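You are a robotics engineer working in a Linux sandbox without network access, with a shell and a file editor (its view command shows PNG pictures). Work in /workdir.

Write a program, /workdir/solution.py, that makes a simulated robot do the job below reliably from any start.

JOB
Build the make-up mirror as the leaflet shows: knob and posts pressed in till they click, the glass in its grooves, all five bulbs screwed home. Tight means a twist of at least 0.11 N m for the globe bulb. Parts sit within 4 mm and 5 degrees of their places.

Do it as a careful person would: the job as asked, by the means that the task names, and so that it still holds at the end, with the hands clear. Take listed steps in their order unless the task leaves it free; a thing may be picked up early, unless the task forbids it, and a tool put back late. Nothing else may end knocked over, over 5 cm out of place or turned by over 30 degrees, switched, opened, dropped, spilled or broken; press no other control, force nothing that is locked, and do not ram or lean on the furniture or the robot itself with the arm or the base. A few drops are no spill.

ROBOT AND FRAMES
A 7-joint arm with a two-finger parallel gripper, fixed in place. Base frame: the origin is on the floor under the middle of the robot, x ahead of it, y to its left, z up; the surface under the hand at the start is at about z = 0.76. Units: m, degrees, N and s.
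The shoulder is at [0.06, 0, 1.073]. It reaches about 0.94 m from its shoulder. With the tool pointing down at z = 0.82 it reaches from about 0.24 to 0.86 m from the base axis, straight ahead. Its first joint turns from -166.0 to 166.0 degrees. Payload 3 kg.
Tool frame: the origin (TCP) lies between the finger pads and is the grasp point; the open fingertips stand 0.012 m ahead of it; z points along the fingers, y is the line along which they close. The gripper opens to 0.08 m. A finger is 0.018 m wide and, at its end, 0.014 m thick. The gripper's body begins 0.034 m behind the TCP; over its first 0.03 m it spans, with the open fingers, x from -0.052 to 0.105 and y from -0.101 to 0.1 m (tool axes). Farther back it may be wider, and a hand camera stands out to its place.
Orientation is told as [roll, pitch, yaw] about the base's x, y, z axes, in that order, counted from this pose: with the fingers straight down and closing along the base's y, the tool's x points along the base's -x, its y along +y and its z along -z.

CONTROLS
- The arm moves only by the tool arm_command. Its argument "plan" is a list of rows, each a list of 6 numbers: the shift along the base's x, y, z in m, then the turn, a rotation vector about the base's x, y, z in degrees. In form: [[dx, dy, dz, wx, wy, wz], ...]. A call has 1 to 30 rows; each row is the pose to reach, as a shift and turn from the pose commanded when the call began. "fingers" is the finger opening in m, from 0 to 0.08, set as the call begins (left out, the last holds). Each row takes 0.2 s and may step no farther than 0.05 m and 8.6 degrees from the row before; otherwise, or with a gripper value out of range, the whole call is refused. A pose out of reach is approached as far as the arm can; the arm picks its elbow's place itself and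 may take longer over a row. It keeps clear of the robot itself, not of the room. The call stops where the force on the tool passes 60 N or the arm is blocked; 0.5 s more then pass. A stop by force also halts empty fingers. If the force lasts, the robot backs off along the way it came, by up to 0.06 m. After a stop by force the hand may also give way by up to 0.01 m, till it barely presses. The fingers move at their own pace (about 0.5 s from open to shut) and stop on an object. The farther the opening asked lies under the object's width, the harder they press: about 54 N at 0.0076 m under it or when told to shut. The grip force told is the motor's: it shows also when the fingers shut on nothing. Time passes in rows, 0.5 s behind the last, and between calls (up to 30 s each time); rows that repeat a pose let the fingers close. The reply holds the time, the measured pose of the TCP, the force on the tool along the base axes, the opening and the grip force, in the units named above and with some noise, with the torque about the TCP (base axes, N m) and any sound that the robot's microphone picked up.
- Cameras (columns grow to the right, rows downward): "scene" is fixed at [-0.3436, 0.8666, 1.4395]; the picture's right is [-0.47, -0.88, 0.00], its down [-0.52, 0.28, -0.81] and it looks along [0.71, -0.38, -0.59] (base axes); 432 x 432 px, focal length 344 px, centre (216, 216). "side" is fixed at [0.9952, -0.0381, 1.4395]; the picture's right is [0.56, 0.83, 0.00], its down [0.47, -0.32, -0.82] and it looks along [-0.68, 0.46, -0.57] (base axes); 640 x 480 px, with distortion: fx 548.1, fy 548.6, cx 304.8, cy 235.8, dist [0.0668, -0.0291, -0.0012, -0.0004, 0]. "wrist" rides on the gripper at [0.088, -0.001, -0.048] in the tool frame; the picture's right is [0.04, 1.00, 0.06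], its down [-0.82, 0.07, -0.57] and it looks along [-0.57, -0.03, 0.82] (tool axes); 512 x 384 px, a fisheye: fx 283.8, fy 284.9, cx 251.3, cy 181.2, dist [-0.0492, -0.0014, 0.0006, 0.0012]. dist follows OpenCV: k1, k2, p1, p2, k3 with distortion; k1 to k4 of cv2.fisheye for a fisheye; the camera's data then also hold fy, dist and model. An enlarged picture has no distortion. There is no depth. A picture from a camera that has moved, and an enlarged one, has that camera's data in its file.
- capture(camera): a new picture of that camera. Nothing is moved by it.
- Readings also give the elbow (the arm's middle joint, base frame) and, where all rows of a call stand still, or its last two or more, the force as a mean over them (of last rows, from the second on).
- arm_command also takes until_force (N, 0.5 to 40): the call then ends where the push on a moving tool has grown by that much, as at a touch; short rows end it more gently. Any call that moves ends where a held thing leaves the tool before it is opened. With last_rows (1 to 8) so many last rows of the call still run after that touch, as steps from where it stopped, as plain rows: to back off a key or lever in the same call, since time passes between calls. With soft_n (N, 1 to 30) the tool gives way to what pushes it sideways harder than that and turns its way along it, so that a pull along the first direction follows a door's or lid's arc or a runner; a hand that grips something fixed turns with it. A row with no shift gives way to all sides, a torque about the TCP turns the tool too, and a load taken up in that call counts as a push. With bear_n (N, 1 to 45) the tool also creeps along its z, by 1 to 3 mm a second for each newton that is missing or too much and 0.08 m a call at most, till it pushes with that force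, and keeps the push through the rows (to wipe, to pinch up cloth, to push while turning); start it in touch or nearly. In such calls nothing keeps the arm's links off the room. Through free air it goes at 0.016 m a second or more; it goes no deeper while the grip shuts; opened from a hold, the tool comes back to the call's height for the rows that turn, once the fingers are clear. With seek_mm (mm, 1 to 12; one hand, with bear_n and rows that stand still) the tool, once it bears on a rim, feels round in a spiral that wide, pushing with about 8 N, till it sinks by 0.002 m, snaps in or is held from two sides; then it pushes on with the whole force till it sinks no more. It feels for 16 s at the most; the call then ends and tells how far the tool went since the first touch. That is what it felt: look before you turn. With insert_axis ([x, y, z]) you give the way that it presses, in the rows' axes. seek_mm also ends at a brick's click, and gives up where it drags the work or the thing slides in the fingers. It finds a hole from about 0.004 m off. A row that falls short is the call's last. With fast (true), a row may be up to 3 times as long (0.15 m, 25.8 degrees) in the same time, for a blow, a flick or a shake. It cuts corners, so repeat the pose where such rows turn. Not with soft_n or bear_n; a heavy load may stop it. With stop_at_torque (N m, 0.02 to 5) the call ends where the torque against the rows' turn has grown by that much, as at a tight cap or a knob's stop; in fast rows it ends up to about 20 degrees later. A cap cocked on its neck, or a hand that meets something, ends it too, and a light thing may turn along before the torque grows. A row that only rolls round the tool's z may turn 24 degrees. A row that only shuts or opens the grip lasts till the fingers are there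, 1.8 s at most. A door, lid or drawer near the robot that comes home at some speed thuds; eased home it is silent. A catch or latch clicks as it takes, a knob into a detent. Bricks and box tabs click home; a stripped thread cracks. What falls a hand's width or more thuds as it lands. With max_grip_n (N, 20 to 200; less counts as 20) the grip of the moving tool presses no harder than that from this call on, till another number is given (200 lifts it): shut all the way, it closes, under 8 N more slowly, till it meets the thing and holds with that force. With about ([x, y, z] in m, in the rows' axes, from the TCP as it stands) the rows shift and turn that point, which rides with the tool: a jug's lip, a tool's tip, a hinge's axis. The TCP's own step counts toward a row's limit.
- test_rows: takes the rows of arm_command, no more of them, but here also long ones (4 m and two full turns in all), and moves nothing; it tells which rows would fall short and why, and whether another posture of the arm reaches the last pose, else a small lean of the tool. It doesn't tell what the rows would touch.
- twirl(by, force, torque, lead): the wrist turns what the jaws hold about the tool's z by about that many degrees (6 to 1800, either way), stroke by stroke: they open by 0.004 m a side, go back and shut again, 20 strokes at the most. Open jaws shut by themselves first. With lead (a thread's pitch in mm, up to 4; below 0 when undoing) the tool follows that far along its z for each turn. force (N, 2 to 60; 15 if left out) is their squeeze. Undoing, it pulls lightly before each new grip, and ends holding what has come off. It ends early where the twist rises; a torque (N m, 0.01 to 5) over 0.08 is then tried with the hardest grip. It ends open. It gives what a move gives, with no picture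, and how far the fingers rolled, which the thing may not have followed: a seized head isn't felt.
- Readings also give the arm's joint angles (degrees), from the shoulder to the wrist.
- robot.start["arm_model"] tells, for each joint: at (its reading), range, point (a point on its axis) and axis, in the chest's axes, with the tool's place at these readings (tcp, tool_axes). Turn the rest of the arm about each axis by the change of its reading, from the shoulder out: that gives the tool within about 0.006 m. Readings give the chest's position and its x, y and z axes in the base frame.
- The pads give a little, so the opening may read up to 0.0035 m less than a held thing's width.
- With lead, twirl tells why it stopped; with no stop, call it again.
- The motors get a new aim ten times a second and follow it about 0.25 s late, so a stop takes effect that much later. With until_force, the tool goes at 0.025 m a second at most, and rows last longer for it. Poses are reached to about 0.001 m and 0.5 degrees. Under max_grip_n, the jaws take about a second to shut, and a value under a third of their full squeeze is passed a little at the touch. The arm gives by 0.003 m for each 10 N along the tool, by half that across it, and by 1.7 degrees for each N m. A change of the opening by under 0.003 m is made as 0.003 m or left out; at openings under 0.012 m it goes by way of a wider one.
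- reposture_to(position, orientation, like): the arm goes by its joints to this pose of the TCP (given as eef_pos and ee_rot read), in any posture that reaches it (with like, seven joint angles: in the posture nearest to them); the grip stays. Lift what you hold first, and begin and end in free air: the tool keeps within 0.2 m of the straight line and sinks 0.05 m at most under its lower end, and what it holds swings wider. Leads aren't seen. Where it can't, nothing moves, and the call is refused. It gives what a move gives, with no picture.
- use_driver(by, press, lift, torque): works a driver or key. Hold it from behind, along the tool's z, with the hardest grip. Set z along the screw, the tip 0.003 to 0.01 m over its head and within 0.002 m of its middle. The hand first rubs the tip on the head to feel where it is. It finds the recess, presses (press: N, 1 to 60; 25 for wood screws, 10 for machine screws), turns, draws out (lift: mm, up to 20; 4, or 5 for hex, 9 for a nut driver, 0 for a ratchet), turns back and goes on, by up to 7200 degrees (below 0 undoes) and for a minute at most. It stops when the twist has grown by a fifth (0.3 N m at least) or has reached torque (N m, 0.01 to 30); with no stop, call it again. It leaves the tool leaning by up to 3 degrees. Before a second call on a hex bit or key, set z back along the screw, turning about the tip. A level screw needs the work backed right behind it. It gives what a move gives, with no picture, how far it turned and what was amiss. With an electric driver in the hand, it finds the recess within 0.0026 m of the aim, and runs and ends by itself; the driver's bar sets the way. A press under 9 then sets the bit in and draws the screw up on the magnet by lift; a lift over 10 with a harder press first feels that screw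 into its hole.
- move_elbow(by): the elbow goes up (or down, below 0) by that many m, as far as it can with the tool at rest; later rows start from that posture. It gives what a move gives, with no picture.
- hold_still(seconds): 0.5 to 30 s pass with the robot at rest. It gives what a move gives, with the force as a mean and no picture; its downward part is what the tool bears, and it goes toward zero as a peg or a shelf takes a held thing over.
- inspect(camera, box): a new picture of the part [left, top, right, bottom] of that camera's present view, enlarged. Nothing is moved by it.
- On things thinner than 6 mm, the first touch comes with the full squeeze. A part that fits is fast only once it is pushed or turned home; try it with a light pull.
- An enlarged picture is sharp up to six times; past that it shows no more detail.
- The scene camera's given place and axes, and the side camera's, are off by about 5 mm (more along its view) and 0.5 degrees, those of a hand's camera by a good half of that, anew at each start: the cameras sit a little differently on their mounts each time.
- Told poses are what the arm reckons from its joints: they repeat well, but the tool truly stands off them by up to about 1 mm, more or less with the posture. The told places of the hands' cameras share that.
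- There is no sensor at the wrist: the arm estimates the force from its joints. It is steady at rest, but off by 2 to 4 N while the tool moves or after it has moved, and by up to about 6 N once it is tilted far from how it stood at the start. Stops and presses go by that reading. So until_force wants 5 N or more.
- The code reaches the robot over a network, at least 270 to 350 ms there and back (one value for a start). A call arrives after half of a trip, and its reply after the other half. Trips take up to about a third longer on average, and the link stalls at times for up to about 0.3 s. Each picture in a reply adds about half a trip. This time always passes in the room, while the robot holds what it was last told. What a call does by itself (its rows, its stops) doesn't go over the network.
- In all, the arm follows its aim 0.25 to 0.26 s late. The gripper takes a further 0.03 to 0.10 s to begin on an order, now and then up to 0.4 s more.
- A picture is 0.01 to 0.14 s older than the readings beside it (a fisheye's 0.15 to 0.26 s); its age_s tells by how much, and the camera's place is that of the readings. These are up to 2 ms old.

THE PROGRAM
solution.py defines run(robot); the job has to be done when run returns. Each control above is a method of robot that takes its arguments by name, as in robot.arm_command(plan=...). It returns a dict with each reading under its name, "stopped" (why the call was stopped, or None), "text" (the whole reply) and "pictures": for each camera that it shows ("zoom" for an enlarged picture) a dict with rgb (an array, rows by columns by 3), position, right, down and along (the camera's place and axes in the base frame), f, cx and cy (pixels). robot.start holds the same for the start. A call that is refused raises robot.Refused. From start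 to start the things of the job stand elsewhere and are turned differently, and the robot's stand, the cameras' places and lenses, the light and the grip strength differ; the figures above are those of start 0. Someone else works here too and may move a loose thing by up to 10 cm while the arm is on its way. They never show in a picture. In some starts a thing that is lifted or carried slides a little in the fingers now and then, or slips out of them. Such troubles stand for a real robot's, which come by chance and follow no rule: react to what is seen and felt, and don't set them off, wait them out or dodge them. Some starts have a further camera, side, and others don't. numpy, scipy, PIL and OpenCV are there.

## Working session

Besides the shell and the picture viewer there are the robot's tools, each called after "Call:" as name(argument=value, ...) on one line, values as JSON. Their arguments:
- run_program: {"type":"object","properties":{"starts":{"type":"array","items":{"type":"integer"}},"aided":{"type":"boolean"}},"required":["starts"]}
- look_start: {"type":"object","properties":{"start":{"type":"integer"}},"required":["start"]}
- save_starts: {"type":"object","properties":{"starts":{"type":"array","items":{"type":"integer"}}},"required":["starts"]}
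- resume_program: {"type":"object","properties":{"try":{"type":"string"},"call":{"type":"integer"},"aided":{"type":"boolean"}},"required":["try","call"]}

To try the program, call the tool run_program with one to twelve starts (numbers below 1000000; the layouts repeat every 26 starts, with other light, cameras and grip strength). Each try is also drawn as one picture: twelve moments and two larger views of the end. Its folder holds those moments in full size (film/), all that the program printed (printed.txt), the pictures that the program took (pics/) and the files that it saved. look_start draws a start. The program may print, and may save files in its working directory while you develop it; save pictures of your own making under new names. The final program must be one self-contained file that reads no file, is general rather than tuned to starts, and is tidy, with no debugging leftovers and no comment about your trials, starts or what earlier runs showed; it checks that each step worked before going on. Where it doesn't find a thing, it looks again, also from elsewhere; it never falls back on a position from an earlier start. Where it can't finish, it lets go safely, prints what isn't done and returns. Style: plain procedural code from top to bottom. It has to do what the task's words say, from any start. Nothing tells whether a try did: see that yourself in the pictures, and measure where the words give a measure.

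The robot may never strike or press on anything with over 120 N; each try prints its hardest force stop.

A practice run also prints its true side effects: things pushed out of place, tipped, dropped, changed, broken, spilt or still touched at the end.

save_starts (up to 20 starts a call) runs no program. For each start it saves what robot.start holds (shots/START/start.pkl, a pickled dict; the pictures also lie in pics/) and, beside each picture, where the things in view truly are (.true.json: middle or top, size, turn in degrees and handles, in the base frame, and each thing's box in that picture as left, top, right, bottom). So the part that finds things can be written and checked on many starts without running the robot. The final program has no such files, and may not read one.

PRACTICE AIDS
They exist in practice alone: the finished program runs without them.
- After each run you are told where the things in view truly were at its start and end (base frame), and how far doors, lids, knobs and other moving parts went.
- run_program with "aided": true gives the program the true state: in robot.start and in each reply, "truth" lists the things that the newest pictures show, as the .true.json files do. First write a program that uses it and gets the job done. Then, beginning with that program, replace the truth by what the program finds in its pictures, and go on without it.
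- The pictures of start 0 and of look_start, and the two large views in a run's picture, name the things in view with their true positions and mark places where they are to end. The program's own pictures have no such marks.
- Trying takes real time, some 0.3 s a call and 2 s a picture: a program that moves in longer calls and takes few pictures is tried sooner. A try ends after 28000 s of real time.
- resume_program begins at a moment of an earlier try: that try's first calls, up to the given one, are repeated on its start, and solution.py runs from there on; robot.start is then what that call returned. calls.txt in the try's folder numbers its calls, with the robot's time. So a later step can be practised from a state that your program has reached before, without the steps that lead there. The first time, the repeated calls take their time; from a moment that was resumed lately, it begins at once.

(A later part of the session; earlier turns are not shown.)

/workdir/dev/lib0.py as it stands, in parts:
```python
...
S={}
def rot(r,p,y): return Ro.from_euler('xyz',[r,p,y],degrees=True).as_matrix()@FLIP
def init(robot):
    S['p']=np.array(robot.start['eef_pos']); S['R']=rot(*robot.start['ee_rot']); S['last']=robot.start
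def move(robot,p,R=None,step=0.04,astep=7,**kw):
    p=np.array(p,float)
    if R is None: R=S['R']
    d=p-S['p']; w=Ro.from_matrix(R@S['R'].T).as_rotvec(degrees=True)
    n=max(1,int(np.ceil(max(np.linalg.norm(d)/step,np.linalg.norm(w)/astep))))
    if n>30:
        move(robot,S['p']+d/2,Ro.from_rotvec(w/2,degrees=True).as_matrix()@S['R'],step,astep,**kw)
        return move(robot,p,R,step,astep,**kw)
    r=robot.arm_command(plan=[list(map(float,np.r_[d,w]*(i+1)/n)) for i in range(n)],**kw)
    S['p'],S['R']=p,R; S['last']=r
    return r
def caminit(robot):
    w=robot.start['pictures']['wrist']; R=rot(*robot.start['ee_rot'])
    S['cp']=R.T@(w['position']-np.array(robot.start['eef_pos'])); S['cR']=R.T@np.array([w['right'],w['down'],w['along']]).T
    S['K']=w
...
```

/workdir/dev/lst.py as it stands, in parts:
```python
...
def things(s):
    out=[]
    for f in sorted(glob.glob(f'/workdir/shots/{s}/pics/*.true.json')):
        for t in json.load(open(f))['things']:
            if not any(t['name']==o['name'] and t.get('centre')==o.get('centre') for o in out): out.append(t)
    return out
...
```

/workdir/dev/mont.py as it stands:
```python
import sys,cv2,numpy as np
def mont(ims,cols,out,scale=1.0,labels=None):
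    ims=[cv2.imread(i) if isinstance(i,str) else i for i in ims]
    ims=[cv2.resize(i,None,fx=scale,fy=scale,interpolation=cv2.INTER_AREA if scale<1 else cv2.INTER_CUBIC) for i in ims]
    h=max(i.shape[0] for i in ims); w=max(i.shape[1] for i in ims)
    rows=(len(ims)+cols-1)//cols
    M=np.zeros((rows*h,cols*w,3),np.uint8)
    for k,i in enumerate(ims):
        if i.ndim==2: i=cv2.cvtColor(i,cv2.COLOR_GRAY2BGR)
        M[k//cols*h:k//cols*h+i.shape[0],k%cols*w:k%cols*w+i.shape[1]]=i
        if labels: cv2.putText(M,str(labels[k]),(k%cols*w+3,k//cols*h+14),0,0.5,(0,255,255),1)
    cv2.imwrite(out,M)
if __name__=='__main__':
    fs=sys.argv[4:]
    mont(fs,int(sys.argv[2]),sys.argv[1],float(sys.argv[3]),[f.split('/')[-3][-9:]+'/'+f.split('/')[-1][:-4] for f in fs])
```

View /workdir/runs/004_start0/film.png

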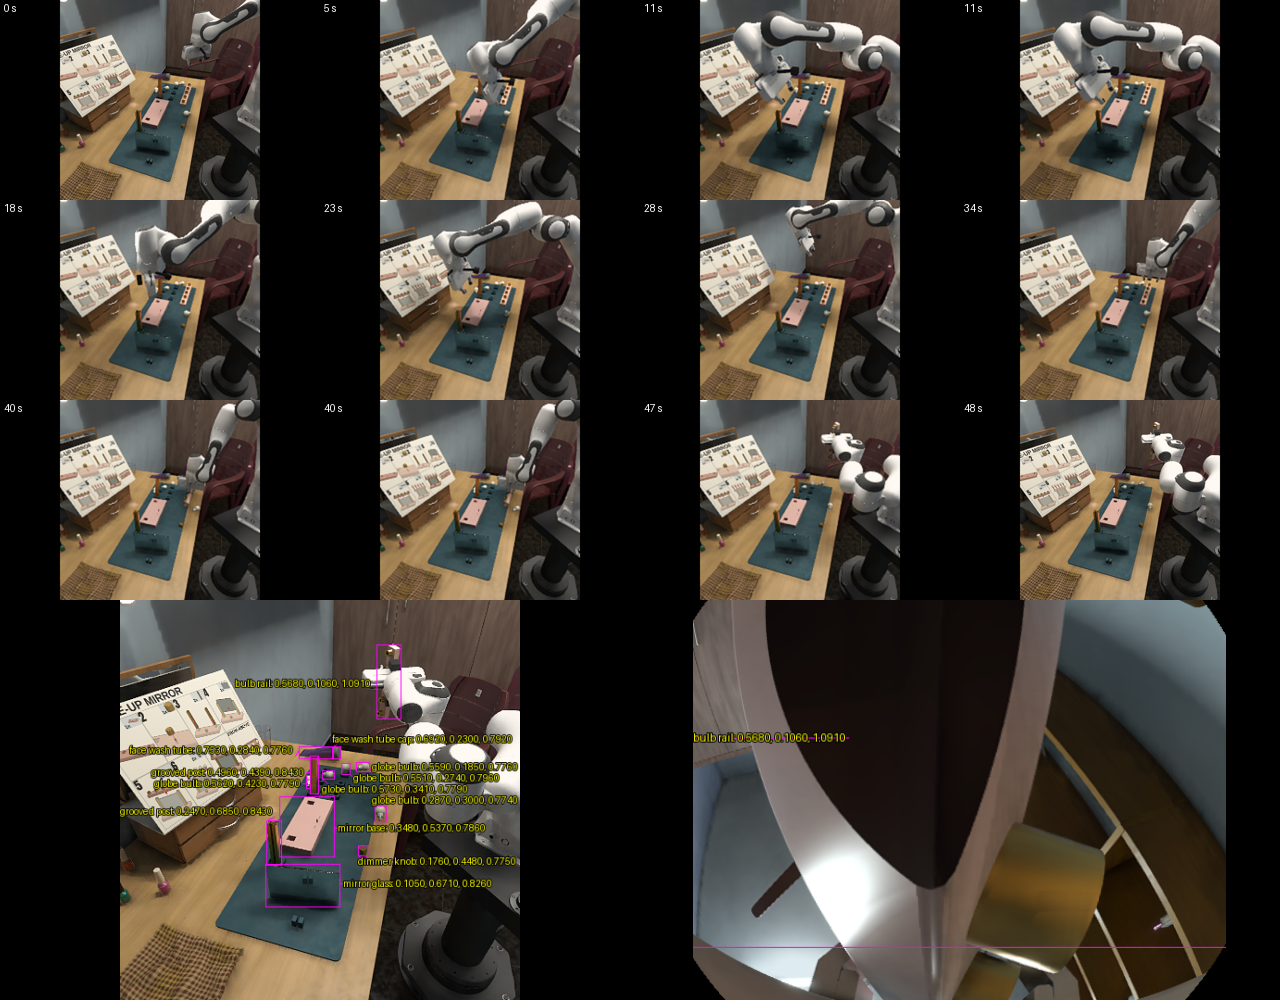

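```bash
cd /workdir; cat runs/004_start0/calls.txt | tr '\n' ';'; python3 dev/mont.py tmp/a.png 4 0.8 $(ls runs/004_start0/pics/*.png | tail -n +4)
```

```text
1 2.9 s arm_command;2 3.3 s inspect;3 5.4 s arm_command;4 5.8 s inspect;5 7.5 s arm_command;6 7.9 s inspect;7 11.1 s arm_command;8 11.5 s inspect;9 12.0 s capture;10 14.6 s arm_command;11 14.9 s inspect;12 15.6 s inspect;13 17.6 s arm_command;14 18.0 s inspect;15 20.6 s arm_command;16 20.9 s inspect;17 22.9 s arm_command;18 23.3 s inspect;19 27.2 s arm_command;20 27.6 s inspect;21 28.1 s capture;22 32.0 s arm_command;23 34.3 s arm_command;24 34.7 s inspect;25 36.1 s arm_command;26 37.7 s arm_command;27 39.2 s arm_command;28 39.6 s capture;29 42.4 s arm_command;30 46.8 s arm_command;31 47.2 s capture;32 47.7 s inspect;
```

View /workdir/tmp/a.png

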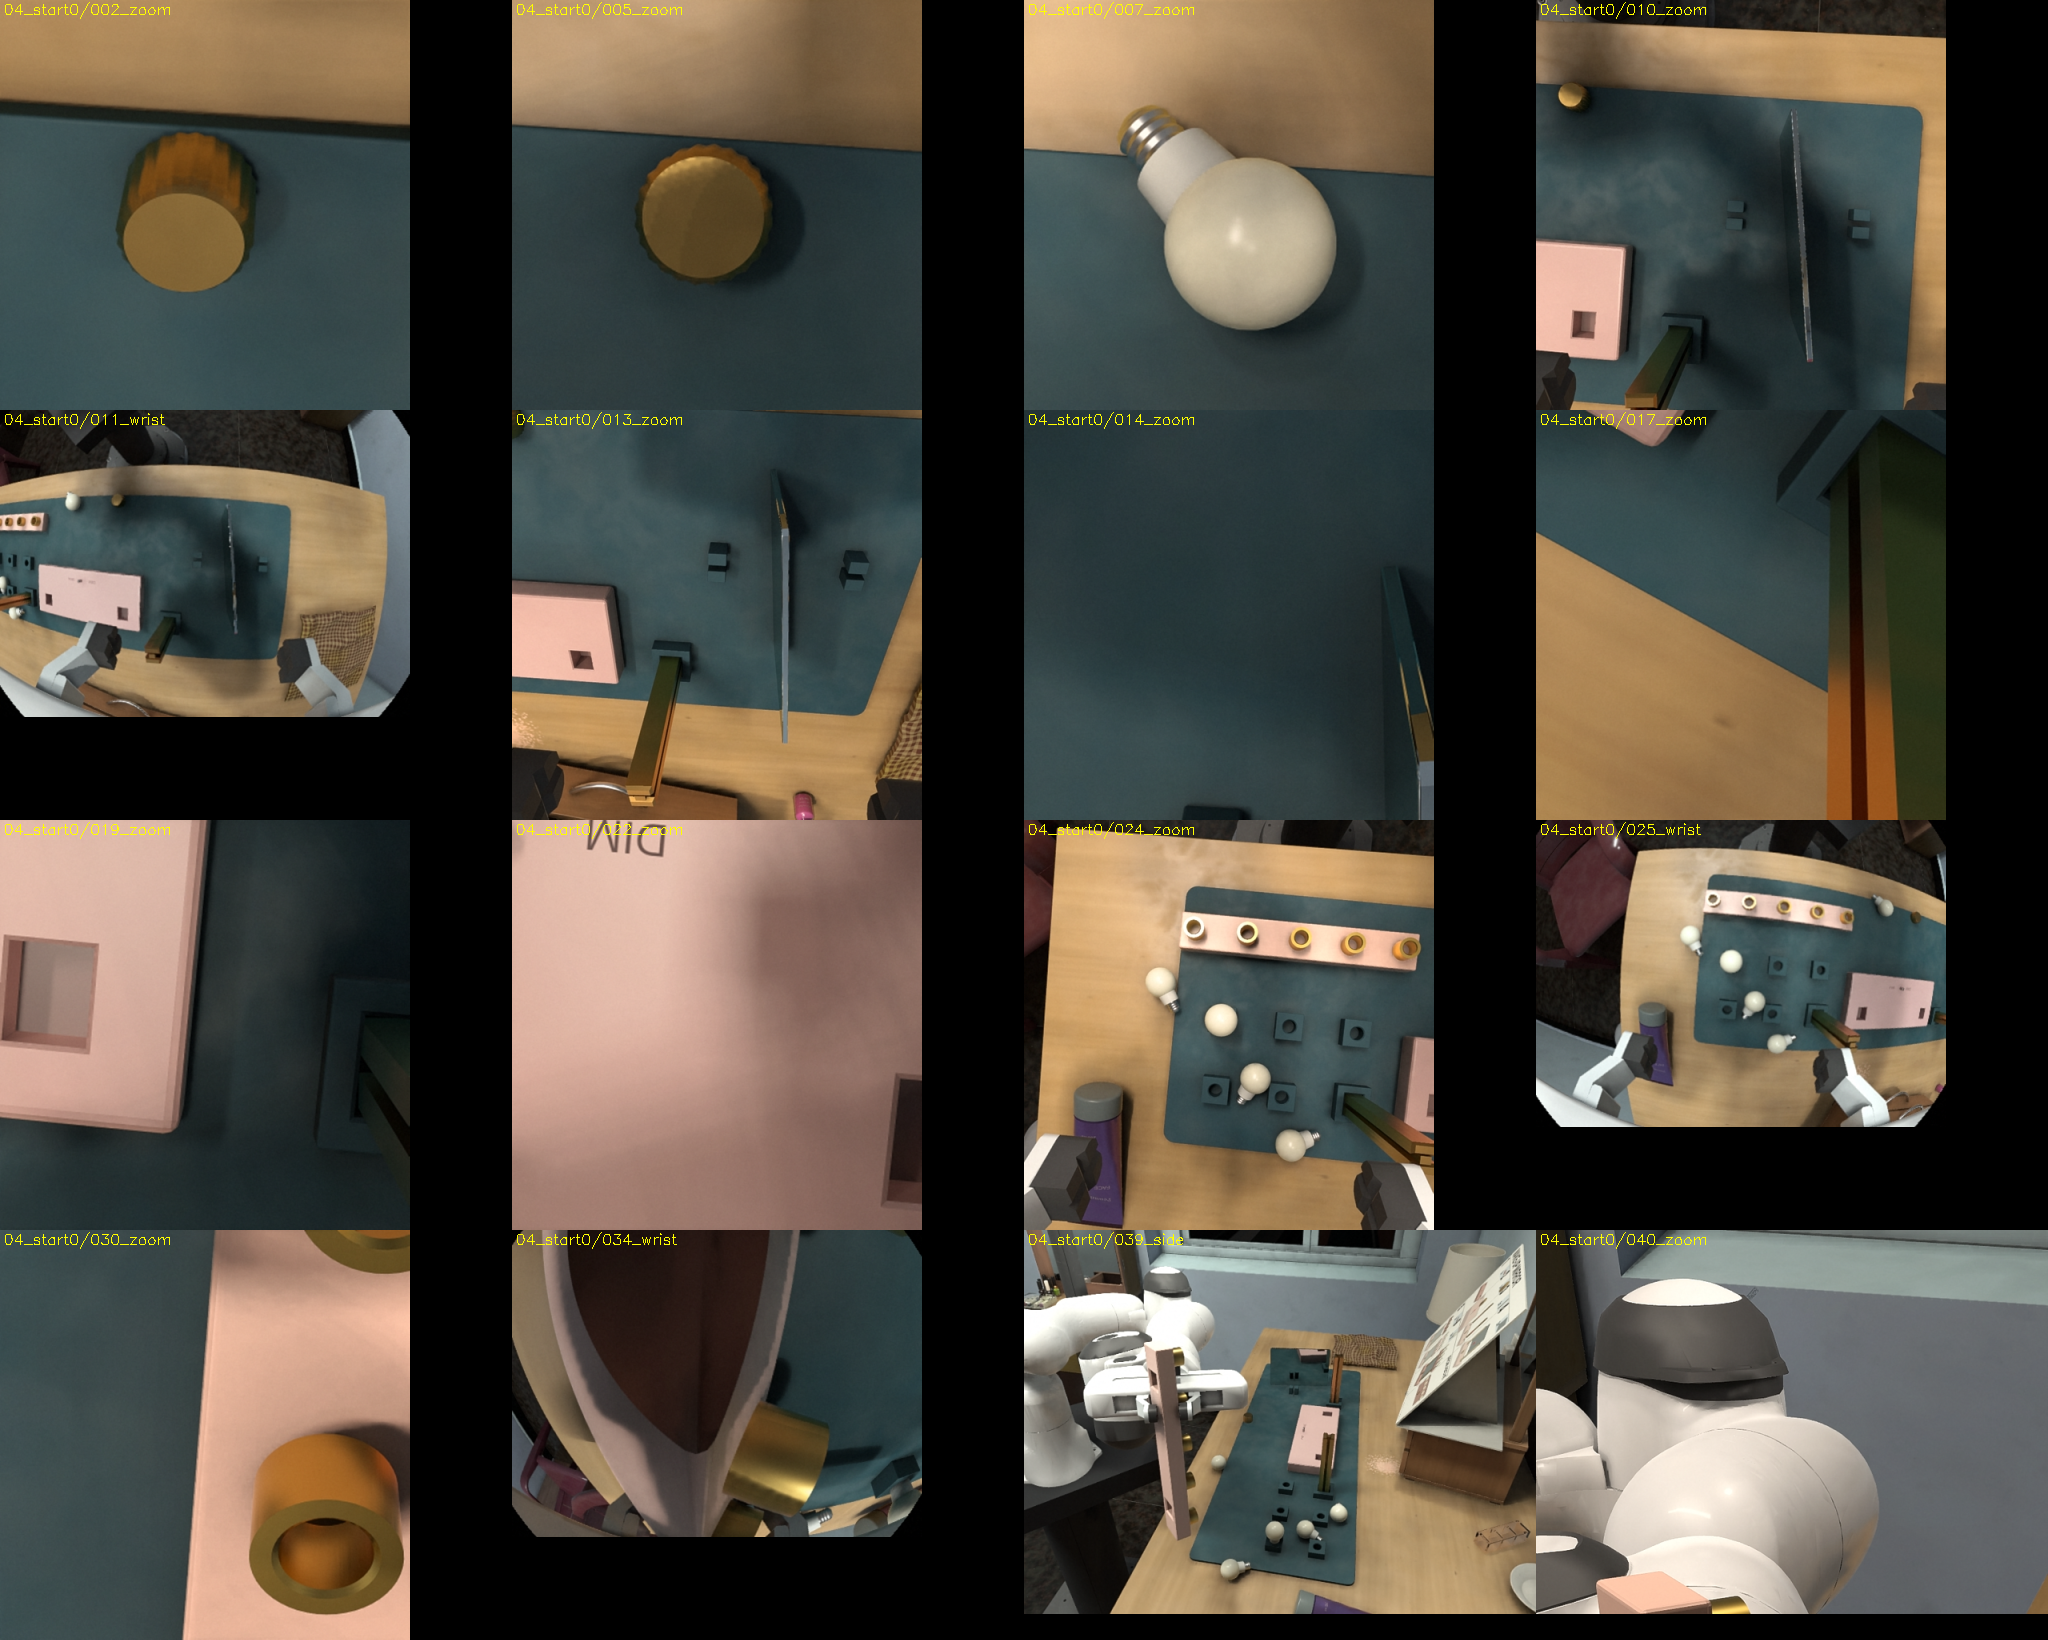

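```bash
cd /workdir; sed -i "s/    S\['p'\],S\['R'\]=p,R; S\['last'\]=r/    print(n,'err',((np.array(r['eef_pos'])-p)*1000).round(1),Ro.from_matrix(rot(*r['ee_rot'])@R.T).as_rotvec(degrees=True).round(2),r['stopped'],r['joint angles'],r['ft_force'],[k for k in r if k not in robot.start and 'allow' not in k]); S['p'],S['R']=p,R; S['last']=r/" dev/lib0.py
cat dev/lib0.py > solution.py; cat >> solution.py <<'EOF'
def run(robot):
    init(robot); caminit(robot)
    T=lambda n:[t for t in robot.start['truth'] if n in t['name']]
    b=T('mirror base')[0]
    a=np.radians(b['yaw']); ex=np.array([np.cos(a),np.sin(a),0]); ey=np.array([-np.sin(a),np.cos(a),0]); ez=np.array([0,0,1.])
    o=np.array(b['centre']); o[2]=b['foot_top_z'][0]
    P=lambda x,y,z:o+x*ex+y*ey+np.array([0,0,z])
    yaw=b['yaw']+90
    def lookat(robot,P,R,dist,rad):
        move(robot,np.array(P)-R@S['cR'][:,2]*dist-R@S['cp'],R)
        move(robot,S['p'])
    lookat(robot,T('knob')[0]['centre'],rot(0,0,yaw),0.28,0.03)
    lookat(robot,T('knob')[0]['centre'],rot(0,30,yaw),0.28,0.03)
    lookat(robot,T('globe')[2]['centre'],rot(0,35,yaw),0.28,0.04)
    g=np.array(T('glass')[0]['centre'])
    lookat(robot,g,rot(0,35,yaw),0.36,0.15)
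    print(S['last']['text'])
    lookat(robot,g+0.06*ez,rot(0,0,yaw),0.25,0.11)
    lookat(robot,np.array(T('post')[0]['centre'])+0.077*ez,rot(0,0,yaw+30),0.2,0.03)
    lookat(robot,np.array(T('post')[0]['centre'])+0.077*ez,rot(0,30,yaw),0.2,0.03)
    lookat(robot,P(-0.09,0.02,0.03),rot(0,30,yaw),0.3,0.03)
    lookat(robot,P(0.28,-0.03,0.0),rot(0,35,yaw),0.4,0.2)
    r=robot.test_rows(plan=[[0,0,0.1,0,0,0],[0.5,0,0.1,0,0,0]]); print(r)
    r=robot.test_rows(plan=[[0,0,0.01,0,0,0]]); print(r['text'])
    r=robot.test_rows(plan=[[0,0,0.01,0,0,170],[0,0,0.01,0,0,300]]); print(r['text'])
    r=robot.hold_still(seconds=1); print(r['text'])
EOF
```

```text
(no output)
```

Call:
run_program(starts=[0], aided=true)

```text
start 0: the program ran to its end; ended at 34 s after 22 calls; force stops 0; side effects: none; picture: runs/005_start0/film.png
truly, at the start (base frame, m): mirror base middle [0.34, 0.526, 0.786], turned -47.0 degrees; mirror glass middle [0.101, 0.667, 0.826], turned 51.0 degrees; bulb rail middle [0.412, 0.242, 0.784], turned -47.0 degrees; dimmer knob middle [0.164, 0.441, 0.775], turned 81.0 degrees; grooved post middle [0.243, 0.675, 0.843], turned -41.0 degrees; grooved post middle [0.483, 0.421, 0.843], turned 133.0 degrees; globe bulb middle [0.532, 0.252, 0.796], turned 168.0 degrees; globe bulb middle [0.559, 0.185, 0.776], turned 77.0 degrees; globe bulb middle [0.237, 0.359, 0.779], turned -91.0 degrees; globe bulb middle [0.556, 0.329, 0.779], turned 99.0 degrees; globe bulb middle [0.557, 0.414, 0.779], turned 153.0 degrees; face wash tube cap middle [0.692, 0.23, 0.792], turned 132.0 degrees; teal work board middle [0.305, 0.493, 0.774], turned -47.0 degrees; face wash tube middle [0.753, 0.284, 0.776], turned 132.0 degrees
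truly, at the end (base frame, m): mirror base middle [0.34, 0.526, 0.786], turned -47.0 degrees; mirror glass middle [0.101, 0.667, 0.826], turned 51.0 degrees; bulb rail middle [0.412, 0.242, 0.784], turned -47.0 degrees; dimmer knob middle [0.164, 0.441, 0.775], turned 81.0 degrees; grooved post middle [0.243, 0.675, 0.843], turned -41.0 degrees; grooved post middle [0.483, 0.421, 0.843], turned 133.0 degrees; globe bulb middle [0.532, 0.252, 0.796], turned 168.0 degrees; globe bulb middle [0.559, 0.185, 0.776], turned 77.0 degrees; globe bulb middle [0.237, 0.359, 0.779], turned -91.0 degrees; globe bulb middle [0.556, 0.329, 0.779], turned 99.0 degrees; globe bulb middle [0.557, 0.414, 0.779], turned 153.0 degrees; face wash tube cap middle [0.692, 0.23, 0.792], turned 132.0 degrees; face wash tube middle [0.753, 0.284, 0.776], turned 132.0 degrees; teal work board middle [0.305, 0.493, 0.774], turned -47.0 degrees
truly, parts that move: upper vanity chest drawer slides from 0 (shut) to 150 (open) mm: 0 at the start, 0 to 0 on the way, 0 at the end; lower vanity chest drawer slides from 0 (shut) to 150 (open) mm: 0 at the start, 0 to 0 on the way, 0 at the end
, 'tilt': 0, 'foot_top_z': [0.766, 0.805]}, {'name': 'mirror glass', 'centre': [0.101, 0.667, 0.826], 'size': [0.17, 0.004, 0.12], 'yaw': 51.0, 'tilt': 0, 'foot_top_z': [0.766, 0.886]}, {'name': 'bulb rail', 'centre': [0.412, 0.242, 0.784], 'size': [0.261, 0.04, 0.036], 'yaw': -47.0, 'tilt': 0, 'foot_top_z': [0.766, 0.802]}, {'name': 'dimmer knob', 'centre': [0.164, 0.441, 0.775], 'size': [0.025, 0.023, 0.018], 'yaw': 81.0, 'tilt': 0, 'foot_top_z': [0.766, 0.784]}, {'name': 'grooved post', 'centre': [0.243, 0.675, 0.843], 'size': [0.019, 0.023, 0.155], 'yaw': -41.0, 'tilt': 0, 'foot_top_z': [0.766, 0.921]}, {'name':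 'grooved post', 'centre': [0.483, 0.421, 0.843], 'size': [0.019, 0.023, 0.155], 'yaw': 133.0, 'tilt': 0, 'foot_top_z': [0.766, 0.921]}, {'name': 'globe bulb', 'centre': [0.532, 0.252, 0.796], 'size': [0.034, 0.034, 0.055], 'yaw': 168.0, 'tilt': 0, 'foot_top_z': [0.769, 0.823]}, {'name': 'globe bulb', 'centre': [0.559, 0.185, 0.776], 'size': [0.034, 0.034, 0.055], 'yaw': 77.0, 'tilt': 82, 'foot_top_z': [0.755, 0.796]}, {'name': 'globe bulb', 'centre': [0.237, 0.359, 0.779], 'size': [0.034, 0.034, 0.055], 'yaw': -91.0, 'tilt': 70, 'foot_top_z': [0.753, 0.805]}, {'name': 'globe bulb', 'centre': [0.556, 0.329, 0.779], 'size': [0.034, 0.034, 0.055], 'yaw': 99.0, 'tilt': 72, 'foot_top_z': [0.749, 0.81]}, {'name': 'globe bulb', 'centre': [0.557, 0.414, 0.779], 'size': [0.034, 0.034, 0.055], 'yaw': 153.0, 'tilt': 72, 'foot_top_z': [0.755, 0.804]}, {'name': 'face wash tube cap', 'centre': [0.692, 0.23, 0.792], 'size': [0.05, 0.05, 0.024], 'yaw': 132.0, 'tilt': 79, 'foot_top_z': [0.765, 0.819]}, {'name': 'face wash tube', 'centre': [0.753, 0.284, 0.776], 'size': [0.068, 0.05, 0.166], 'yaw': 132.0, 'tilt': 79, 'foot_top_z': [0.736, 0.817]}, {'name': 'teal work board', 'centre': [0.305, 0.493, 0.774], 'size': [0.775, 0.302, 0.028], 'yaw': -47.0, 'tilt': 0, 'foot_top_z': [0.76, 0.788]}], 'pictures': {}}
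every row is in reach
would fall short: row 2 (row 2: joint 2, 7 at its end (1 is at the shoulder); short by 0.002 m and 66.0 degrees; another posture of the arm reaches the last pose)
time_s: 34.2
eef_pos: [0.5526, 0.2937, 1.0576]
ee_rot: [0.7, 33.2, 45.0]
ft_force: [1.1, -1.0, 0.2]
mean force: [0.96, -1.1, 0.36]
ft_torque: [0.1, 0.14, -0.14]
width: 0.08
finger_force: 0.1
joint angles: [28.0, 27.7, 6.8, 79.9, -8.3, 105.4, -9.8]
elbow: [0.2491, 0.111, 1.3151]
chest position: [0.0, -0.0, 1.0729]
chest axes: [[1.0, 0.0, 0.0], [0.0, 1.0, 0.0], [0.0, 0.0, 1.0]]
```

```bash
cd /workdir; cut -c1-400 runs/005_start0/printed.txt | head -34
```

```text
10 err [-0.5 -0.1 -0.2] [-0.2   0.22 -0.2 ] None [57.8, -16.3, 26.7, 153.0, 11.0, 42.3, 32.6] [1.3, -0.6, 0.5] []
1 err [-0.4 -0.1 -0.2] [-0.06  0.21 -0.3 ] None [57.8, -16.3, 26.7, 153.1, 11.1, 42.2, 32.6] [1.2, -0.6, 0.6] ['mean force']
5 err [ 0.1 -0.1  0.3] [-0.   0.   0.2] None [51.4, 12.6, 20.1, 116.9, 9.9, 78.1, 24.5] [-0.3, -1.1, 1.1] []
1 err [-0.1 -0.1  0.3] [ 0.07 -0.07  0.1 ] None [51.4, 12.4, 20.1, 117.1, 10.0, 77.9, 24.5] [-0.2, -1.3, 1.0] ['mean force']
3 err [ 0.2 -0.  -0.3] [ 0.19  0.04 -0.11] None [44.2, 11.0, 15.2, 118.8, 7.0, 84.2, 14.2] [1.3, 0.4, 0.0] []
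1 err [-0.1  0.2 -0.3] [ 0.07 -0.07  0.  ] None [44.2, 11.0, 15.2, 118.7, 6.8, 84.3, 14.3] [1.5, 0.3, -0.1] ['mean force']
10 err [ 19.5 -45.9 -19.1] [ 0.07 -0.07  0.  ] None [70.5, 60.3, 19.4, 24.2, 6.6, 123.9, 43.8] [0.9, -3.1, -0.7] ['out of reach, approached as far as the arm can']
1 err [ 19.9 -46.2 -18.9] [ 0.07 -0.07  0.  ] None [70.4, 60.3, 19.4, 24.4, 6.6, 123.9, 43.8] [0.9, -3.1, -0.7] ['mean force']
time_s: 13.8
eef_pos: [0.1476, 0.6634, 1.0781]
ee_rot: [0.0, 34.9, 43.0]
ft_force: [0.9, -3.1, -0.7]
mean force: [0.99, -3.04, -0.55]
ft_torque: [0.21, 0.32, 0.03]
width: 0.08
finger_force: 0.1
joint angles: [70.4, 60.3, 19.4, 24.4, 6.6, 123.9, 43.8]
elbow: [0.139, 0.304, 1.1621]
joints allow a turn about the tool's z of: [80.0, -260.0]
chest position: [0.0, -0.0, 1.0729]
chest axes: [[1.0, 0.0, 0.0], [0.0, 1.0, 0.0], [0.0, 0.0, 1.0]]
5 err [ 19.9 -46.5 -19.4] [ 0.06 -0.21 -0.2 ] None [63.2, 11.0, 26.6, 112.7, -6.0, 57.6, 49.8] [1.7, -1.0, 0.1] []
1 err [ 19.9 -46.5 -19.5] [-0.01 -0.14 -0.2 ] None [63.2, 11.0, 26.6, 112.6, -6.0, 57.7, 49.8] [1.7, -1.0, 0.1] ['mean force']
5 err [ 20.  -46.1 -18.5] [0.22 0.04 0.1 ] None [53.6, 18.7, 21.3, 102.8, -7.7, 59.7, 4.6] [-0.3, -2.8, 0.8] []
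1 err [ 19.9 -46.3 -18.8] [ 0.26 -0.18 -0.2 ] None [53.7, 18.6, 21.2, 102.9, -7.8, 59.6, 5.0] [0.1, -2.7, 0.6] ['mean force']
7 err [ 17.2 -49.8 -18.4] [ 1.84 -1.28  1.66] None [62.5, 61.7, 16.5, 29.1, -1.2, 114.9, 28.6] [0.5, -1.5, -0.2] ['out of reach, approached as far as the arm can']
1 err [ 16.9 -50.2 -18.7] [ 1.77 -1.21  1.76] None [62.5, 61.6, 16.5, 29.2, -1.2, 115.0, 28.6] [0.1, -1.5, -0.1] ['mean force']
3 err [ 17.5 -51.  -19. ] [ 1.77 -1.07  1.71] None [51.5, 40.1, 16.5, 70.9, 0.0, 96.3, 21.8] [1.3, -0.1, 0.4] []
1 err [ 17.5 -50.7 -18.9] [ 1.64 -1.2   1.81] None [51.6, 40.1, 16.4, 70.8, -0.1, 96.4, 21.9] [1.3, -0.1, 0.6] ['mean force']
10 err [ 17.1 -51.4 -19.6] [ 1.73 -0.83  1.55] None [27.9, 27.5, 6.8, 80.2, -8.2, 105.3, -9.8] [0.5, -0.4, 0.4] []
1 err [ 17.5 -50.7 -19.4] [ 1.67 -0.89  1.61] None [28.0, 27.7, 6.8, 79.9, -8.3, 105.4, -9.8] [0.9, -1.2, 0.4] ['mean force']
{'stopped': None, 'text': 'would fall short: row 2 (row 2: the arm is stretched; short by 0.449 m and 0.0 degrees; no clear posture reaches the last pose from here)', 'would fall short': 'row 2 (row 2: the arm is stretched; short by 0.449 m and 0.0 degrees; no clear posture reaches the last pose from here)', 'truth': [{'name': 'mirror base', 'centre': [0.34, 0.526, 0.786], 'size': [0.246, 0.102, 0
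every row is in reach
would fall short: row 2 (row 2: joint 2, 7 at its end (1 is at the shoulder); short by 0.002 m and 66.0 degrees; another posture of the arm reaches the last pose)
```

```bash
cd /workdir
python3 - <<'EOF'
import sys; sys.path.insert(0,'dev')
from lst import *
import collections
D=collections.defaultdict(list)
for s in range(19):
    T=things(s)
    b=[t for t in T if 'base' in t['name']][0]
    a=np.radians(b['yaw']); R=np.array([[np.cos(a),np.sin(a)],[-np.sin(a),np.cos(a)]])
    L=lambda p:tuple(int(x) for x in (R@(np.array(p[:2])-b['centre'][:2])*1000).round())
    for t in T:
        if t['name'].split()[-1] in('glass','rail','knob','post','bulb','base') and 'drinking' not in t['name']: continue
        if 'centre' in t and 'yaw' in t: D[t['name']].append((*L(t['centre']),(t['yaw']-b['yaw']+90)%360-90,*(np.array(t['size'])*1000),*((np.array(t['foot_top_z'])-b['foot_top_z'][0])*1000)))
        elif s<2: print(t)
np.set_printoptions(precision=0,suppress=True,linewidth=200)
for k,v in D.items(): print(k,len(v),np.min(v,0),np.max(v,0))
EOF
cat > dev/lib0.py <<'EOF'
import numpy as np, pickle, time
from scipy.spatial.transform import Rotation as Ro
FLIP=np.diag([-1.,1,-1])
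S={}
EZ=np.array([0,0,1.])
np.set_printoptions(precision=4,suppress=True,linewidth=200)
def rot(r,p,y): return Ro.from_euler('xyz',[r,p,y],degrees=True).as_matrix()@FLIP
def note(r):
    S['p']=np.array(r['eef_pos']); S['R']=rot(*r['ee_rot']); S['last']=r
    return r
def show(tag,r):
    print(tag,r['time_s'],r['eef_pos'],r['ee_rot'],'F',r['ft_force'],'T',r['ft_torque'],'w',r['width'],r['finger_force'],r['stopped'],{k:r[k] for k in r if k not in S['keys'] and 'allow' not in k and k!='mean force'})
def init(robot):
    note(robot.start); S['keys']=set(robot.start)
    w=robot.start['pictures']['wrist']; R=rot(*robot.start['ee_rot'])
    S['cp']=R.T@(w['position']-np.array(robot.start['eef_pos'])); S['cR']=R.T@np.array([w['right'],w['down'],w['along']]).T
    S['K']=w
def move(robot,p,R=None,step=0.04,astep=7,**kw):
    p=np.array(p,float)
    if R is None: R=S['R']
    d=p-S['p']; w=Ro.from_matrix(R@S['R'].T).as_rotvec(degrees=True)
    n=max(1,int(np.ceil(max(np.linalg.norm(d)/step,np.linalg.norm(w)/astep))))
    if n>30:
        move(robot,S['p']+d/2,Ro.from_rotvec(w/2,degrees=True).as_matrix()@S['R'],step,astep,**kw)
        return move(robot,p,R,step,astep,**kw)
    r=note(robot.arm_command(plan=[list(map(float,np.r_[d,w]*(i+1)/n)) for i in range(n)],**kw))
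    if r['stopped'] or 'out of reach' in r['text']: show('!!',r)
    return r
def fine(robot,p,R,verbose=False):
    for i in range(4):
        r=move(robot,p,R)
        e=(S['p']-p)*1000; w=Ro.from_matrix(S['R']@R.T).as_rotvec(degrees=True)
        if verbose: print(' fine',e.round(2),w.round(2))
        if np.linalg.norm(e)<0.25 and np.linalg.norm(w)<0.15: break
    return r
def zoom(robot,P,rad):
    c=S['p']+S['R']@S['cp']; Rc=S['R']@S['cR']; w=S['K']
    v=Rc.T@(np.array(P)-c); r=np.hypot(v[0],v[1]); th=np.arctan2(r,v[2]); k=w['dist']
    td=th*(1+k[0]*th**2+k[1]*th**4+k[2]*th**6+k[3]*th**8)
    u=w['cx']+w['f']*td*v[0]/r; vv=w['cy']+w['fy']*td*v[1]/r; h=w['f']*rad/np.linalg.norm(v)
    return robot.inspect(camera='wrist',box=[int(max(0,u-h)),int(max(0,vv-h)),int(min(512,u+h)),int(min(384,vv+h))])
def zoomx(robot,cam,P,rad):
    sd=robot.start['pictures'][cam]; H,W=sd['rgb'].shape[:2]
    v=np.array([sd['right'],sd['down'],sd['along']])@(np.array(P)-sd['position']); u=sd['cx']+sd['f']*v[0]/v[2]; w=sd['cy']+sd['f']*v[1]/v[2]; h=sd['f']*rad/v[2]
    return robot.inspect(camera=cam,box=[int(max(0,u-h)),int(max(0,w-h)),int(min(W,u+h)),int(min(H,w+h))])
def lookat(robot,P,R,dist,rad):
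    move(robot,np.array(P)-R@S['cR'][:,2]*dist-R@S['cp'],R)
    return zoom(robot,P,rad)
EOF
cat dev/lib0.py > solution.py; cat >> solution.py <<'EOF'
def run(robot):
    init(robot)
    sd=robot.start['pictures']['side']
    P=np.array([0.5,0.25,1.12]); v=sd['position']-P; v/=np.linalg.norm(v)
    z=-EZ+v*v[2]; z/=np.linalg.norm(z)
    y=-v; R=np.array([np.cross(y,z),y,z]).T
    fine(robot,P+0.05*z,R,True); show('a',S['last'])
    zoomx(robot,'side',P,0.12)
    x=-v; R=np.array([x,np.cross(z,x),z]).T
    fine(robot,P+0.05*z,R,True)
    show('b',move(robot,S['p'],fingers=0.04))
    zoomx(robot,'side',P,0.09)
    zoom(robot,S['p'],0.04)
    show('b',move(robot,S['p'],fingers=0.0))
    zoom(robot,S['p'],0.025)
EOF
```

```text
face wash tube cap 7 [442.  22. 178.  46.  46.  22.  -1.  49.] [461.  56. 179.  54.  54.  26.   0.  58.]
teal work board 13 [ -1. -50.   0. 759. 296.  28.  -6.  22.] [  1. -47.   0. 810. 316.  30.  -5.  24.]
face wash tube 5 [445. 108. 178.  66.  49. 163. -32.  50.] [465. 137. 179.  73.  54. 179. -30.  56.]
make-up mirror leaflet 2 [-72. 277.  -3. 420. 193. 265. 154. 419.] [-63. 283.   1. 420. 193. 265. 154. 420.]
```

Call:
run_program(starts=[0], aided=true)

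```text
start 0: the program ran to its end; ended at 18 s after 14 calls; force stops 0; side effects: none; picture: runs/006_start0/film.png
truly, at the start (base frame, m): mirror base middle [0.34, 0.526, 0.786], turned -47.0 degrees; mirror glass middle [0.101, 0.667, 0.826], turned 51.0 degrees; bulb rail middle [0.412, 0.242, 0.784], turned -47.0 degrees; dimmer knob middle [0.164, 0.441, 0.775], turned 81.0 degrees; grooved post middle [0.243, 0.675, 0.843], turned -41.0 degrees; grooved post middle [0.483, 0.421, 0.843], turned 133.0 degrees; globe bulb middle [0.532, 0.252, 0.796], turned 168.0 degrees; globe bulb middle [0.559, 0.185, 0.776], turned 77.0 degrees; globe bulb middle [0.237, 0.359, 0.779], turned -91.0 degrees; globe bulb middle [0.556, 0.329, 0.779], turned 99.0 degrees; globe bulb middle [0.557, 0.414, 0.779], turned 153.0 degrees; face wash tube cap middle [0.692, 0.23, 0.792], turned 132.0 degrees; teal work board middle [0.305, 0.493, 0.774], turned -47.0 degrees; face wash tube middle [0.753, 0.284, 0.776], turned 132.0 degrees
truly, at the end (base frame, m): mirror base middle [0.34, 0.526, 0.786], turned -47.0 degrees; mirror glass middle [0.101, 0.667, 0.826], turned 51.0 degrees; bulb rail middle [0.412, 0.242, 0.784], turned -47.0 degrees; dimmer knob middle [0.164, 0.441, 0.775], turned 81.0 degrees; grooved post middle [0.243, 0.675, 0.843], turned -41.0 degrees; grooved post middle [0.483, 0.421, 0.843], turned 133.0 degrees; globe bulb middle [0.532, 0.252, 0.796], turned 168.0 degrees; globe bulb middle [0.559, 0.185, 0.776], turned 77.0 degrees; globe bulb middle [0.237, 0.359, 0.779], turned -91.0 degrees; globe bulb middle [0.556, 0.329, 0.779], turned 99.0 degrees; globe bulb middle [0.557, 0.414, 0.779], turned 153.0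 degrees; face wash tube cap middle [0.692, 0.23, 0.792], turned 132.0 degrees; face wash tube middle [0.753, 0.284, 0.776], turned 132.0 degrees
 fine [-0.85  0.25 -0.33] [-0.2   0.05  0.29]
 fine [0.55 0.15 0.17] [ 0.32 -0.25 -0.41]
 fine [0.65 0.15 0.27] [-0.11  0.    0.09]
 fine [-1.05 -0.45 -0.73] [-0.11  0.    0.09]
a 6.2 [0.52, 0.2373, 1.0756] [-29.2, 0.1, 59.9] F [0.0, -1.5, 1.2] T [0.06, 0.24, 0.12] w 0.08 0.1 None {}
 fine [-0.25  0.15  0.27] [ 0.3  -0.01 -0.26]
 fine [ 0.65 -0.35  0.17] [-0.1  -0.35  0.44]
 fine [-0.45  0.35 -0.63] [-0.15  0.26 -0.06]
 fine [0.65 0.15 0.07] [-0.08  0.22 -0.11]
b 14.9 [0.5216, 0.238, 1.0766] [0.3, -29.0, -30.4] F [0.5, -1.8, -0.9] T [-0.07, 0.17, 0.08] w 0.04 0.2 None {}
b 17.4 [0.5216, 0.2381, 1.0766] [0.3, -29.0, -30.4] F [0.5, -1.9, -0.9] T [-0.07, 0.18, 0.07] w 0.0 41.2 None {}
```

```bash
cd /workdir; python3 dev/mont.py tmp/a.png 2 1 $(ls runs/006_start0/pics/*.png | tail -n +4); cat runs/006_start0/pics/*zoom.json | cut -c1-400
```

```text
{"position": [0.9952, -0.0381, 1.4395], "right": [0.5618, 0.8273, 0.0], "down": [0.4743, -0.3221, -0.8193], "along": [-0.6778, 0.4603, -0.5733], "f": 1310.2, "cx": 400.1, "cy": 371.9, "age_s": 0.044}{"position": [0.9952, -0.0381, 1.4395], "right": [0.5618, 0.8273, 0.0], "down": [0.4743, -0.3221, -0.8193], "along": [-0.6778, 0.4603, -0.5733], "f": 1740.3, "cx": 428.3, "cy": 415.9, "age_s": 0.046}{"
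```

View /workdir/tmp/a.png

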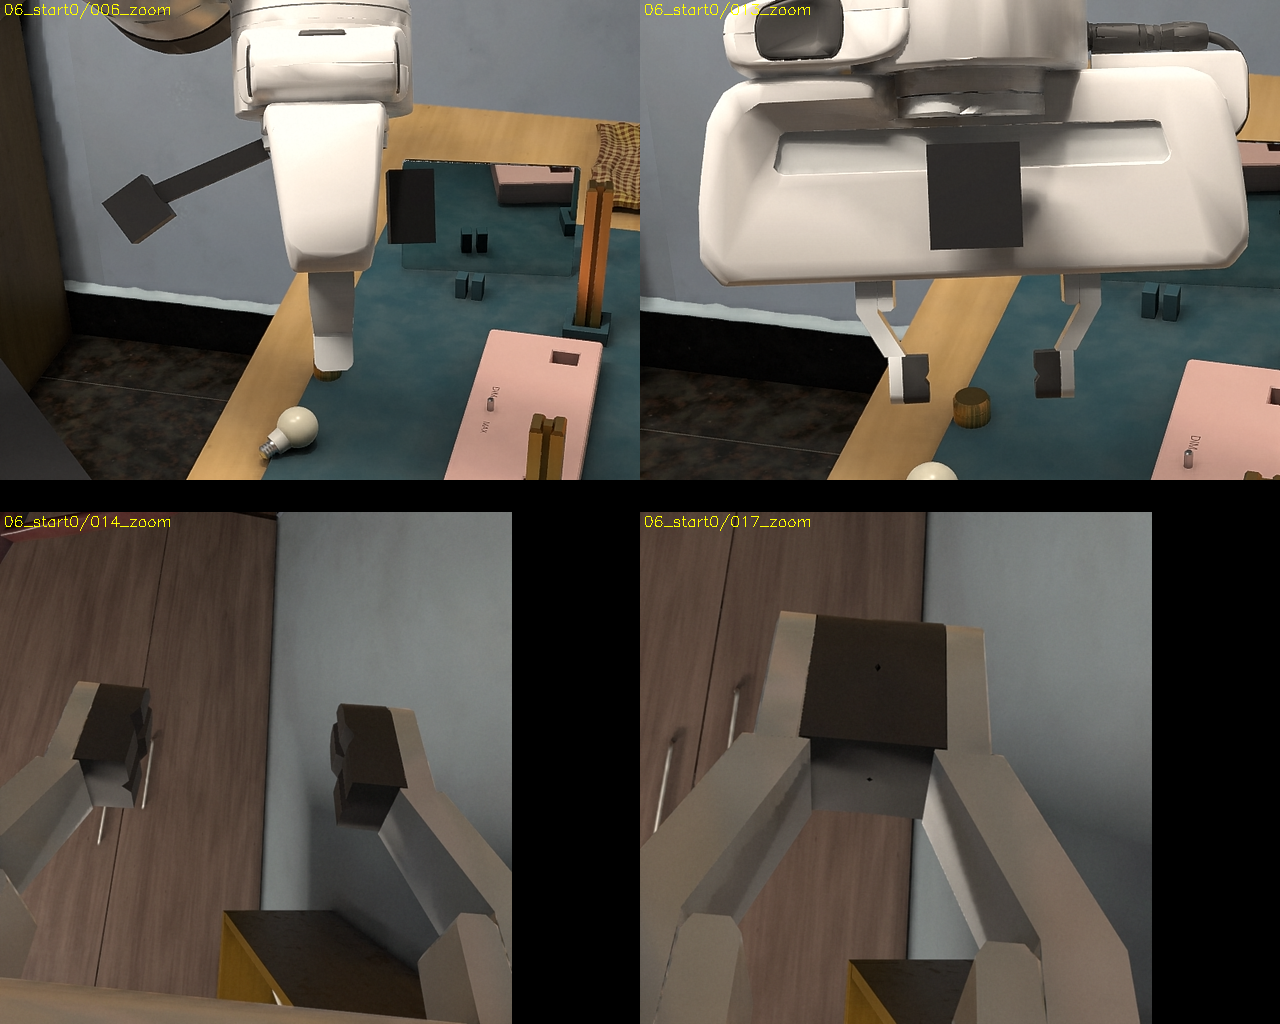

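```bash
cd /workdir
cat dev/lib0.py > solution.py; cat >> solution.py <<'EOF'
def run(robot):
    init(robot)
    T=lambda n:[t for t in robot.start['truth'] if n in t['name']]
    b=T('mirror base')[0]; s=b['size'][0]/0.25
    a=np.radians(b['yaw']); ex=np.array([np.cos(a),np.sin(a),0]); ey=np.array([-np.sin(a),np.cos(a),0])
    o=np.array(b['centre']); o[2]=b['foot_top_z'][0]
    P=lambda x,y,z:o+s*(x*ex+y*ey+np.array([0,0,z]))
    yaw=b['yaw']+90
    out=[]
    def Z(tag,p,rad): out.append((tag,zoom(robot,p,rad)['pictures']['zoom']))
    for (dy,pit,rol,d) in [(0,0,0,0.28),(0,25,0,0.3),(-80,0,0,0.38),(-130,10,0,0.38),(80,0,0,0.38),(0,10,20,0.36),(0,10,-20,0.36)]:
        R=Ro.from_euler('z',yaw+dy,degrees=True).as_matrix()@rot(rol,pit,0)
        if dy==80: move(robot,S['p'],rot(0,0,yaw))
        move(robot,P(0,0,0.03)-R@S['cR'][:,2]*d-R@S['cp'],R); show('v',S['last'])
        Z('base',P(0,0,0.03),0.13)
        Z('shaft',P(0,-0.025,0.035),0.04)
        Z('hl',P(-0.092,0.02,0.03),0.04)
        Z('hr',P(0.092,0.02,0.03),0.04)
    for (dy,pit,d) in [(0,0,0.2),(-70,0,0.2),(-70,25,0.2)]:
        R=rot(0,pit,yaw+dy); p=np.array(T('post')[1]['centre'])+0.077*EZ
        move(robot,p-R@S['cR'][:,2]*d-R@S['cp'],R); Z('post',p,0.03)
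    for (dy,pit,d) in [(-90,0,0.3),(-90,30,0.3),(0,10,0.3),(60,10,0.3)]:
        R=rot(0,pit,yaw+dy); p=np.array(T('rail')[0]['centre'])
        move(robot,p-R@S['cR'][:,2]*d-R@S['cp'],R); Z('rail',p,0.13); Z('sock',p+0.012*EZ,0.03); Z('sock2',p+0.012*EZ+0.11*ex,0.03)
        Z('holder',P(0.258,-0.049,0.014),0.03); Z('bulb',T('globe')[1]['centre'],0.04); Z('bulbup',T('globe')[0]['centre'],0.04)
    pickle.dump((out,robot.start['truth']),open('set.pkl','wb'))
EOF
```

```text
(no output)
```

Call:
run_program(starts=[0], aided=true)

```text
start 0: the program ran to its end; ended at 76 s after 70 calls; force stops 0; side effects: none; picture: runs/007_start0/film.png
truly, at the start (base frame, m): mirror base middle [0.34, 0.526, 0.786], turned -47.0 degrees; mirror glass middle [0.101, 0.667, 0.826], turned 51.0 degrees; bulb rail middle [0.412, 0.242, 0.784], turned -47.0 degrees; dimmer knob middle [0.164, 0.441, 0.775], turned 81.0 degrees; grooved post middle [0.243, 0.675, 0.843], turned -41.0 degrees; grooved post middle [0.483, 0.421, 0.843], turned 133.0 degrees; globe bulb middle [0.532, 0.252, 0.796], turned 168.0 degrees; globe bulb middle [0.559, 0.185, 0.776], turned 77.0 degrees; globe bulb middle [0.237, 0.359, 0.779], turned -91.0 degrees; globe bulb middle [0.556, 0.329, 0.779], turned 99.0 degrees; globe bulb middle [0.557, 0.414, 0.779], turned 153.0 degrees; face wash tube cap middle [0.692, 0.23, 0.792], turned 132.0 degrees; teal work board middle [0.305, 0.493, 0.774], turned -47.0 degrees; face wash tube middle [0.753, 0.284, 0.776], turned 132.0 degrees
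truly, at the end (base frame, m): mirror base middle [0.34, 0.526, 0.786], turned -47.0 degrees; mirror glass middle [0.101, 0.667, 0.826], turned 51.0 degrees; bulb rail middle [0.412, 0.242, 0.784], turned -47.0 degrees; dimmer knob middle [0.164, 0.441, 0.775], turned 81.0 degrees; grooved post middle [0.243, 0.675, 0.843], turned -41.0 degrees; grooved post middle [0.483, 0.421, 0.843], turned 133.0 degrees; globe bulb middle [0.532, 0.252, 0.796], turned 168.0 degrees; globe bulb middle [0.559, 0.185, 0.776], turned 77.0 degrees; globe bulb middle [0.237, 0.359, 0.779], turned -91.0 degrees; globe bulb middle [0.556, 0.329, 0.779], turned 99.0 degrees; globe bulb middle [0.557, 0.414, 0.779], turned 153.0 degrees; face wash tube cap middle [0.692, 0.23, 0.792], turned 132.0 degrees; teal work board middle [0.305, 0.493, 0.774], turned -47.0 degrees; face wash tube middle [0.753, 0.284, 0.776], turned 132.0 degrees
truly, parts that move: upper vanity chest drawer slides from 0 (shut) to 150 (open) mm: 0 at the start, 0 to 0 on the way, 0 at the end; lower vanity chest drawer slides from 0 (shut) to 150 (open) mm: 0 at the start, 0 to 0 on the way, 0 at the end; swing mirror turns from -15 (shut) to 18 (open) degrees: 0 at the start, 0 to 0 on the way, 0 at the end
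v 2.5 [0.2812, 0.4864, 0.9791] [-0.2, -0.1, 42.9] F [1.0, -1.5, -0.9] T [0.25, -0.12, 0.01] w 0.08 0.1 None {}
v 6.5 [0.3409, 0.5405, 1.012] [0.3, 25.3, 43.0] F [-0.4, -0.6, -0.6] T [0.02, 0.05, 0.0] w 0.08 0.1 None {}
v 12.2 [0.2466, 0.6136, 1.0622] [-0.2, -0.5, -36.9] F [1.4, -0.7, 0.5] T [0.19, 0.3, -0.01] w 0.08 0.1 None {}
v 17.0 [0.349, 0.6056, 1.0805] [0.0, 10.1, -87.0] F [-0.8, -0.3, -0.8] T [-0.09, -0.07, 0.04] w 0.08 0.1 None {}
v 27.2 [0.398, 0.4119, 1.0617] [0.0, -0.5, 123.2] F [0.1, 0.3, 0.0] T [-0.14, 0.14, -0.12] w 0.08 0.1 None {}
v 33.2 [0.3374, 0.4225, 1.0513] [20.0, 10.5, 42.7] F [1.3, -0.7, 0.5] T [0.24, 0.23, 0.15] w 0.08 0.1 None {}
v 37.5 [0.2195, 0.5474, 1.0424] [-20.1, 9.8, 43.0] F [2.2, -3.1, -1.2] T [0.02, 0.22, -0.14] w 0.08 0.0 None {}
```

```bash
cd /workdir; ls runs/007_start0; python3 - <<'EOF'
import sys; sys.path.insert(0,'dev')
from mont import *
import pickle,glob
out,T=pickle.load(open(glob.glob('runs/007_start0/**/set.pkl',recursive=True)[0],'rb'))
sel=[1,2,9,11,28,29,30,32,38,39,40,41]
mont([out[i][1]['rgb'][...,::-1] for i in sel],4,'tmp/a.png',0.9,[f'{i} {out[i][0]}' for i in sel])
EOF
```

```text
calls.txt
film
film.png
pics
printed.txt
set.pkl
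solution.py
```

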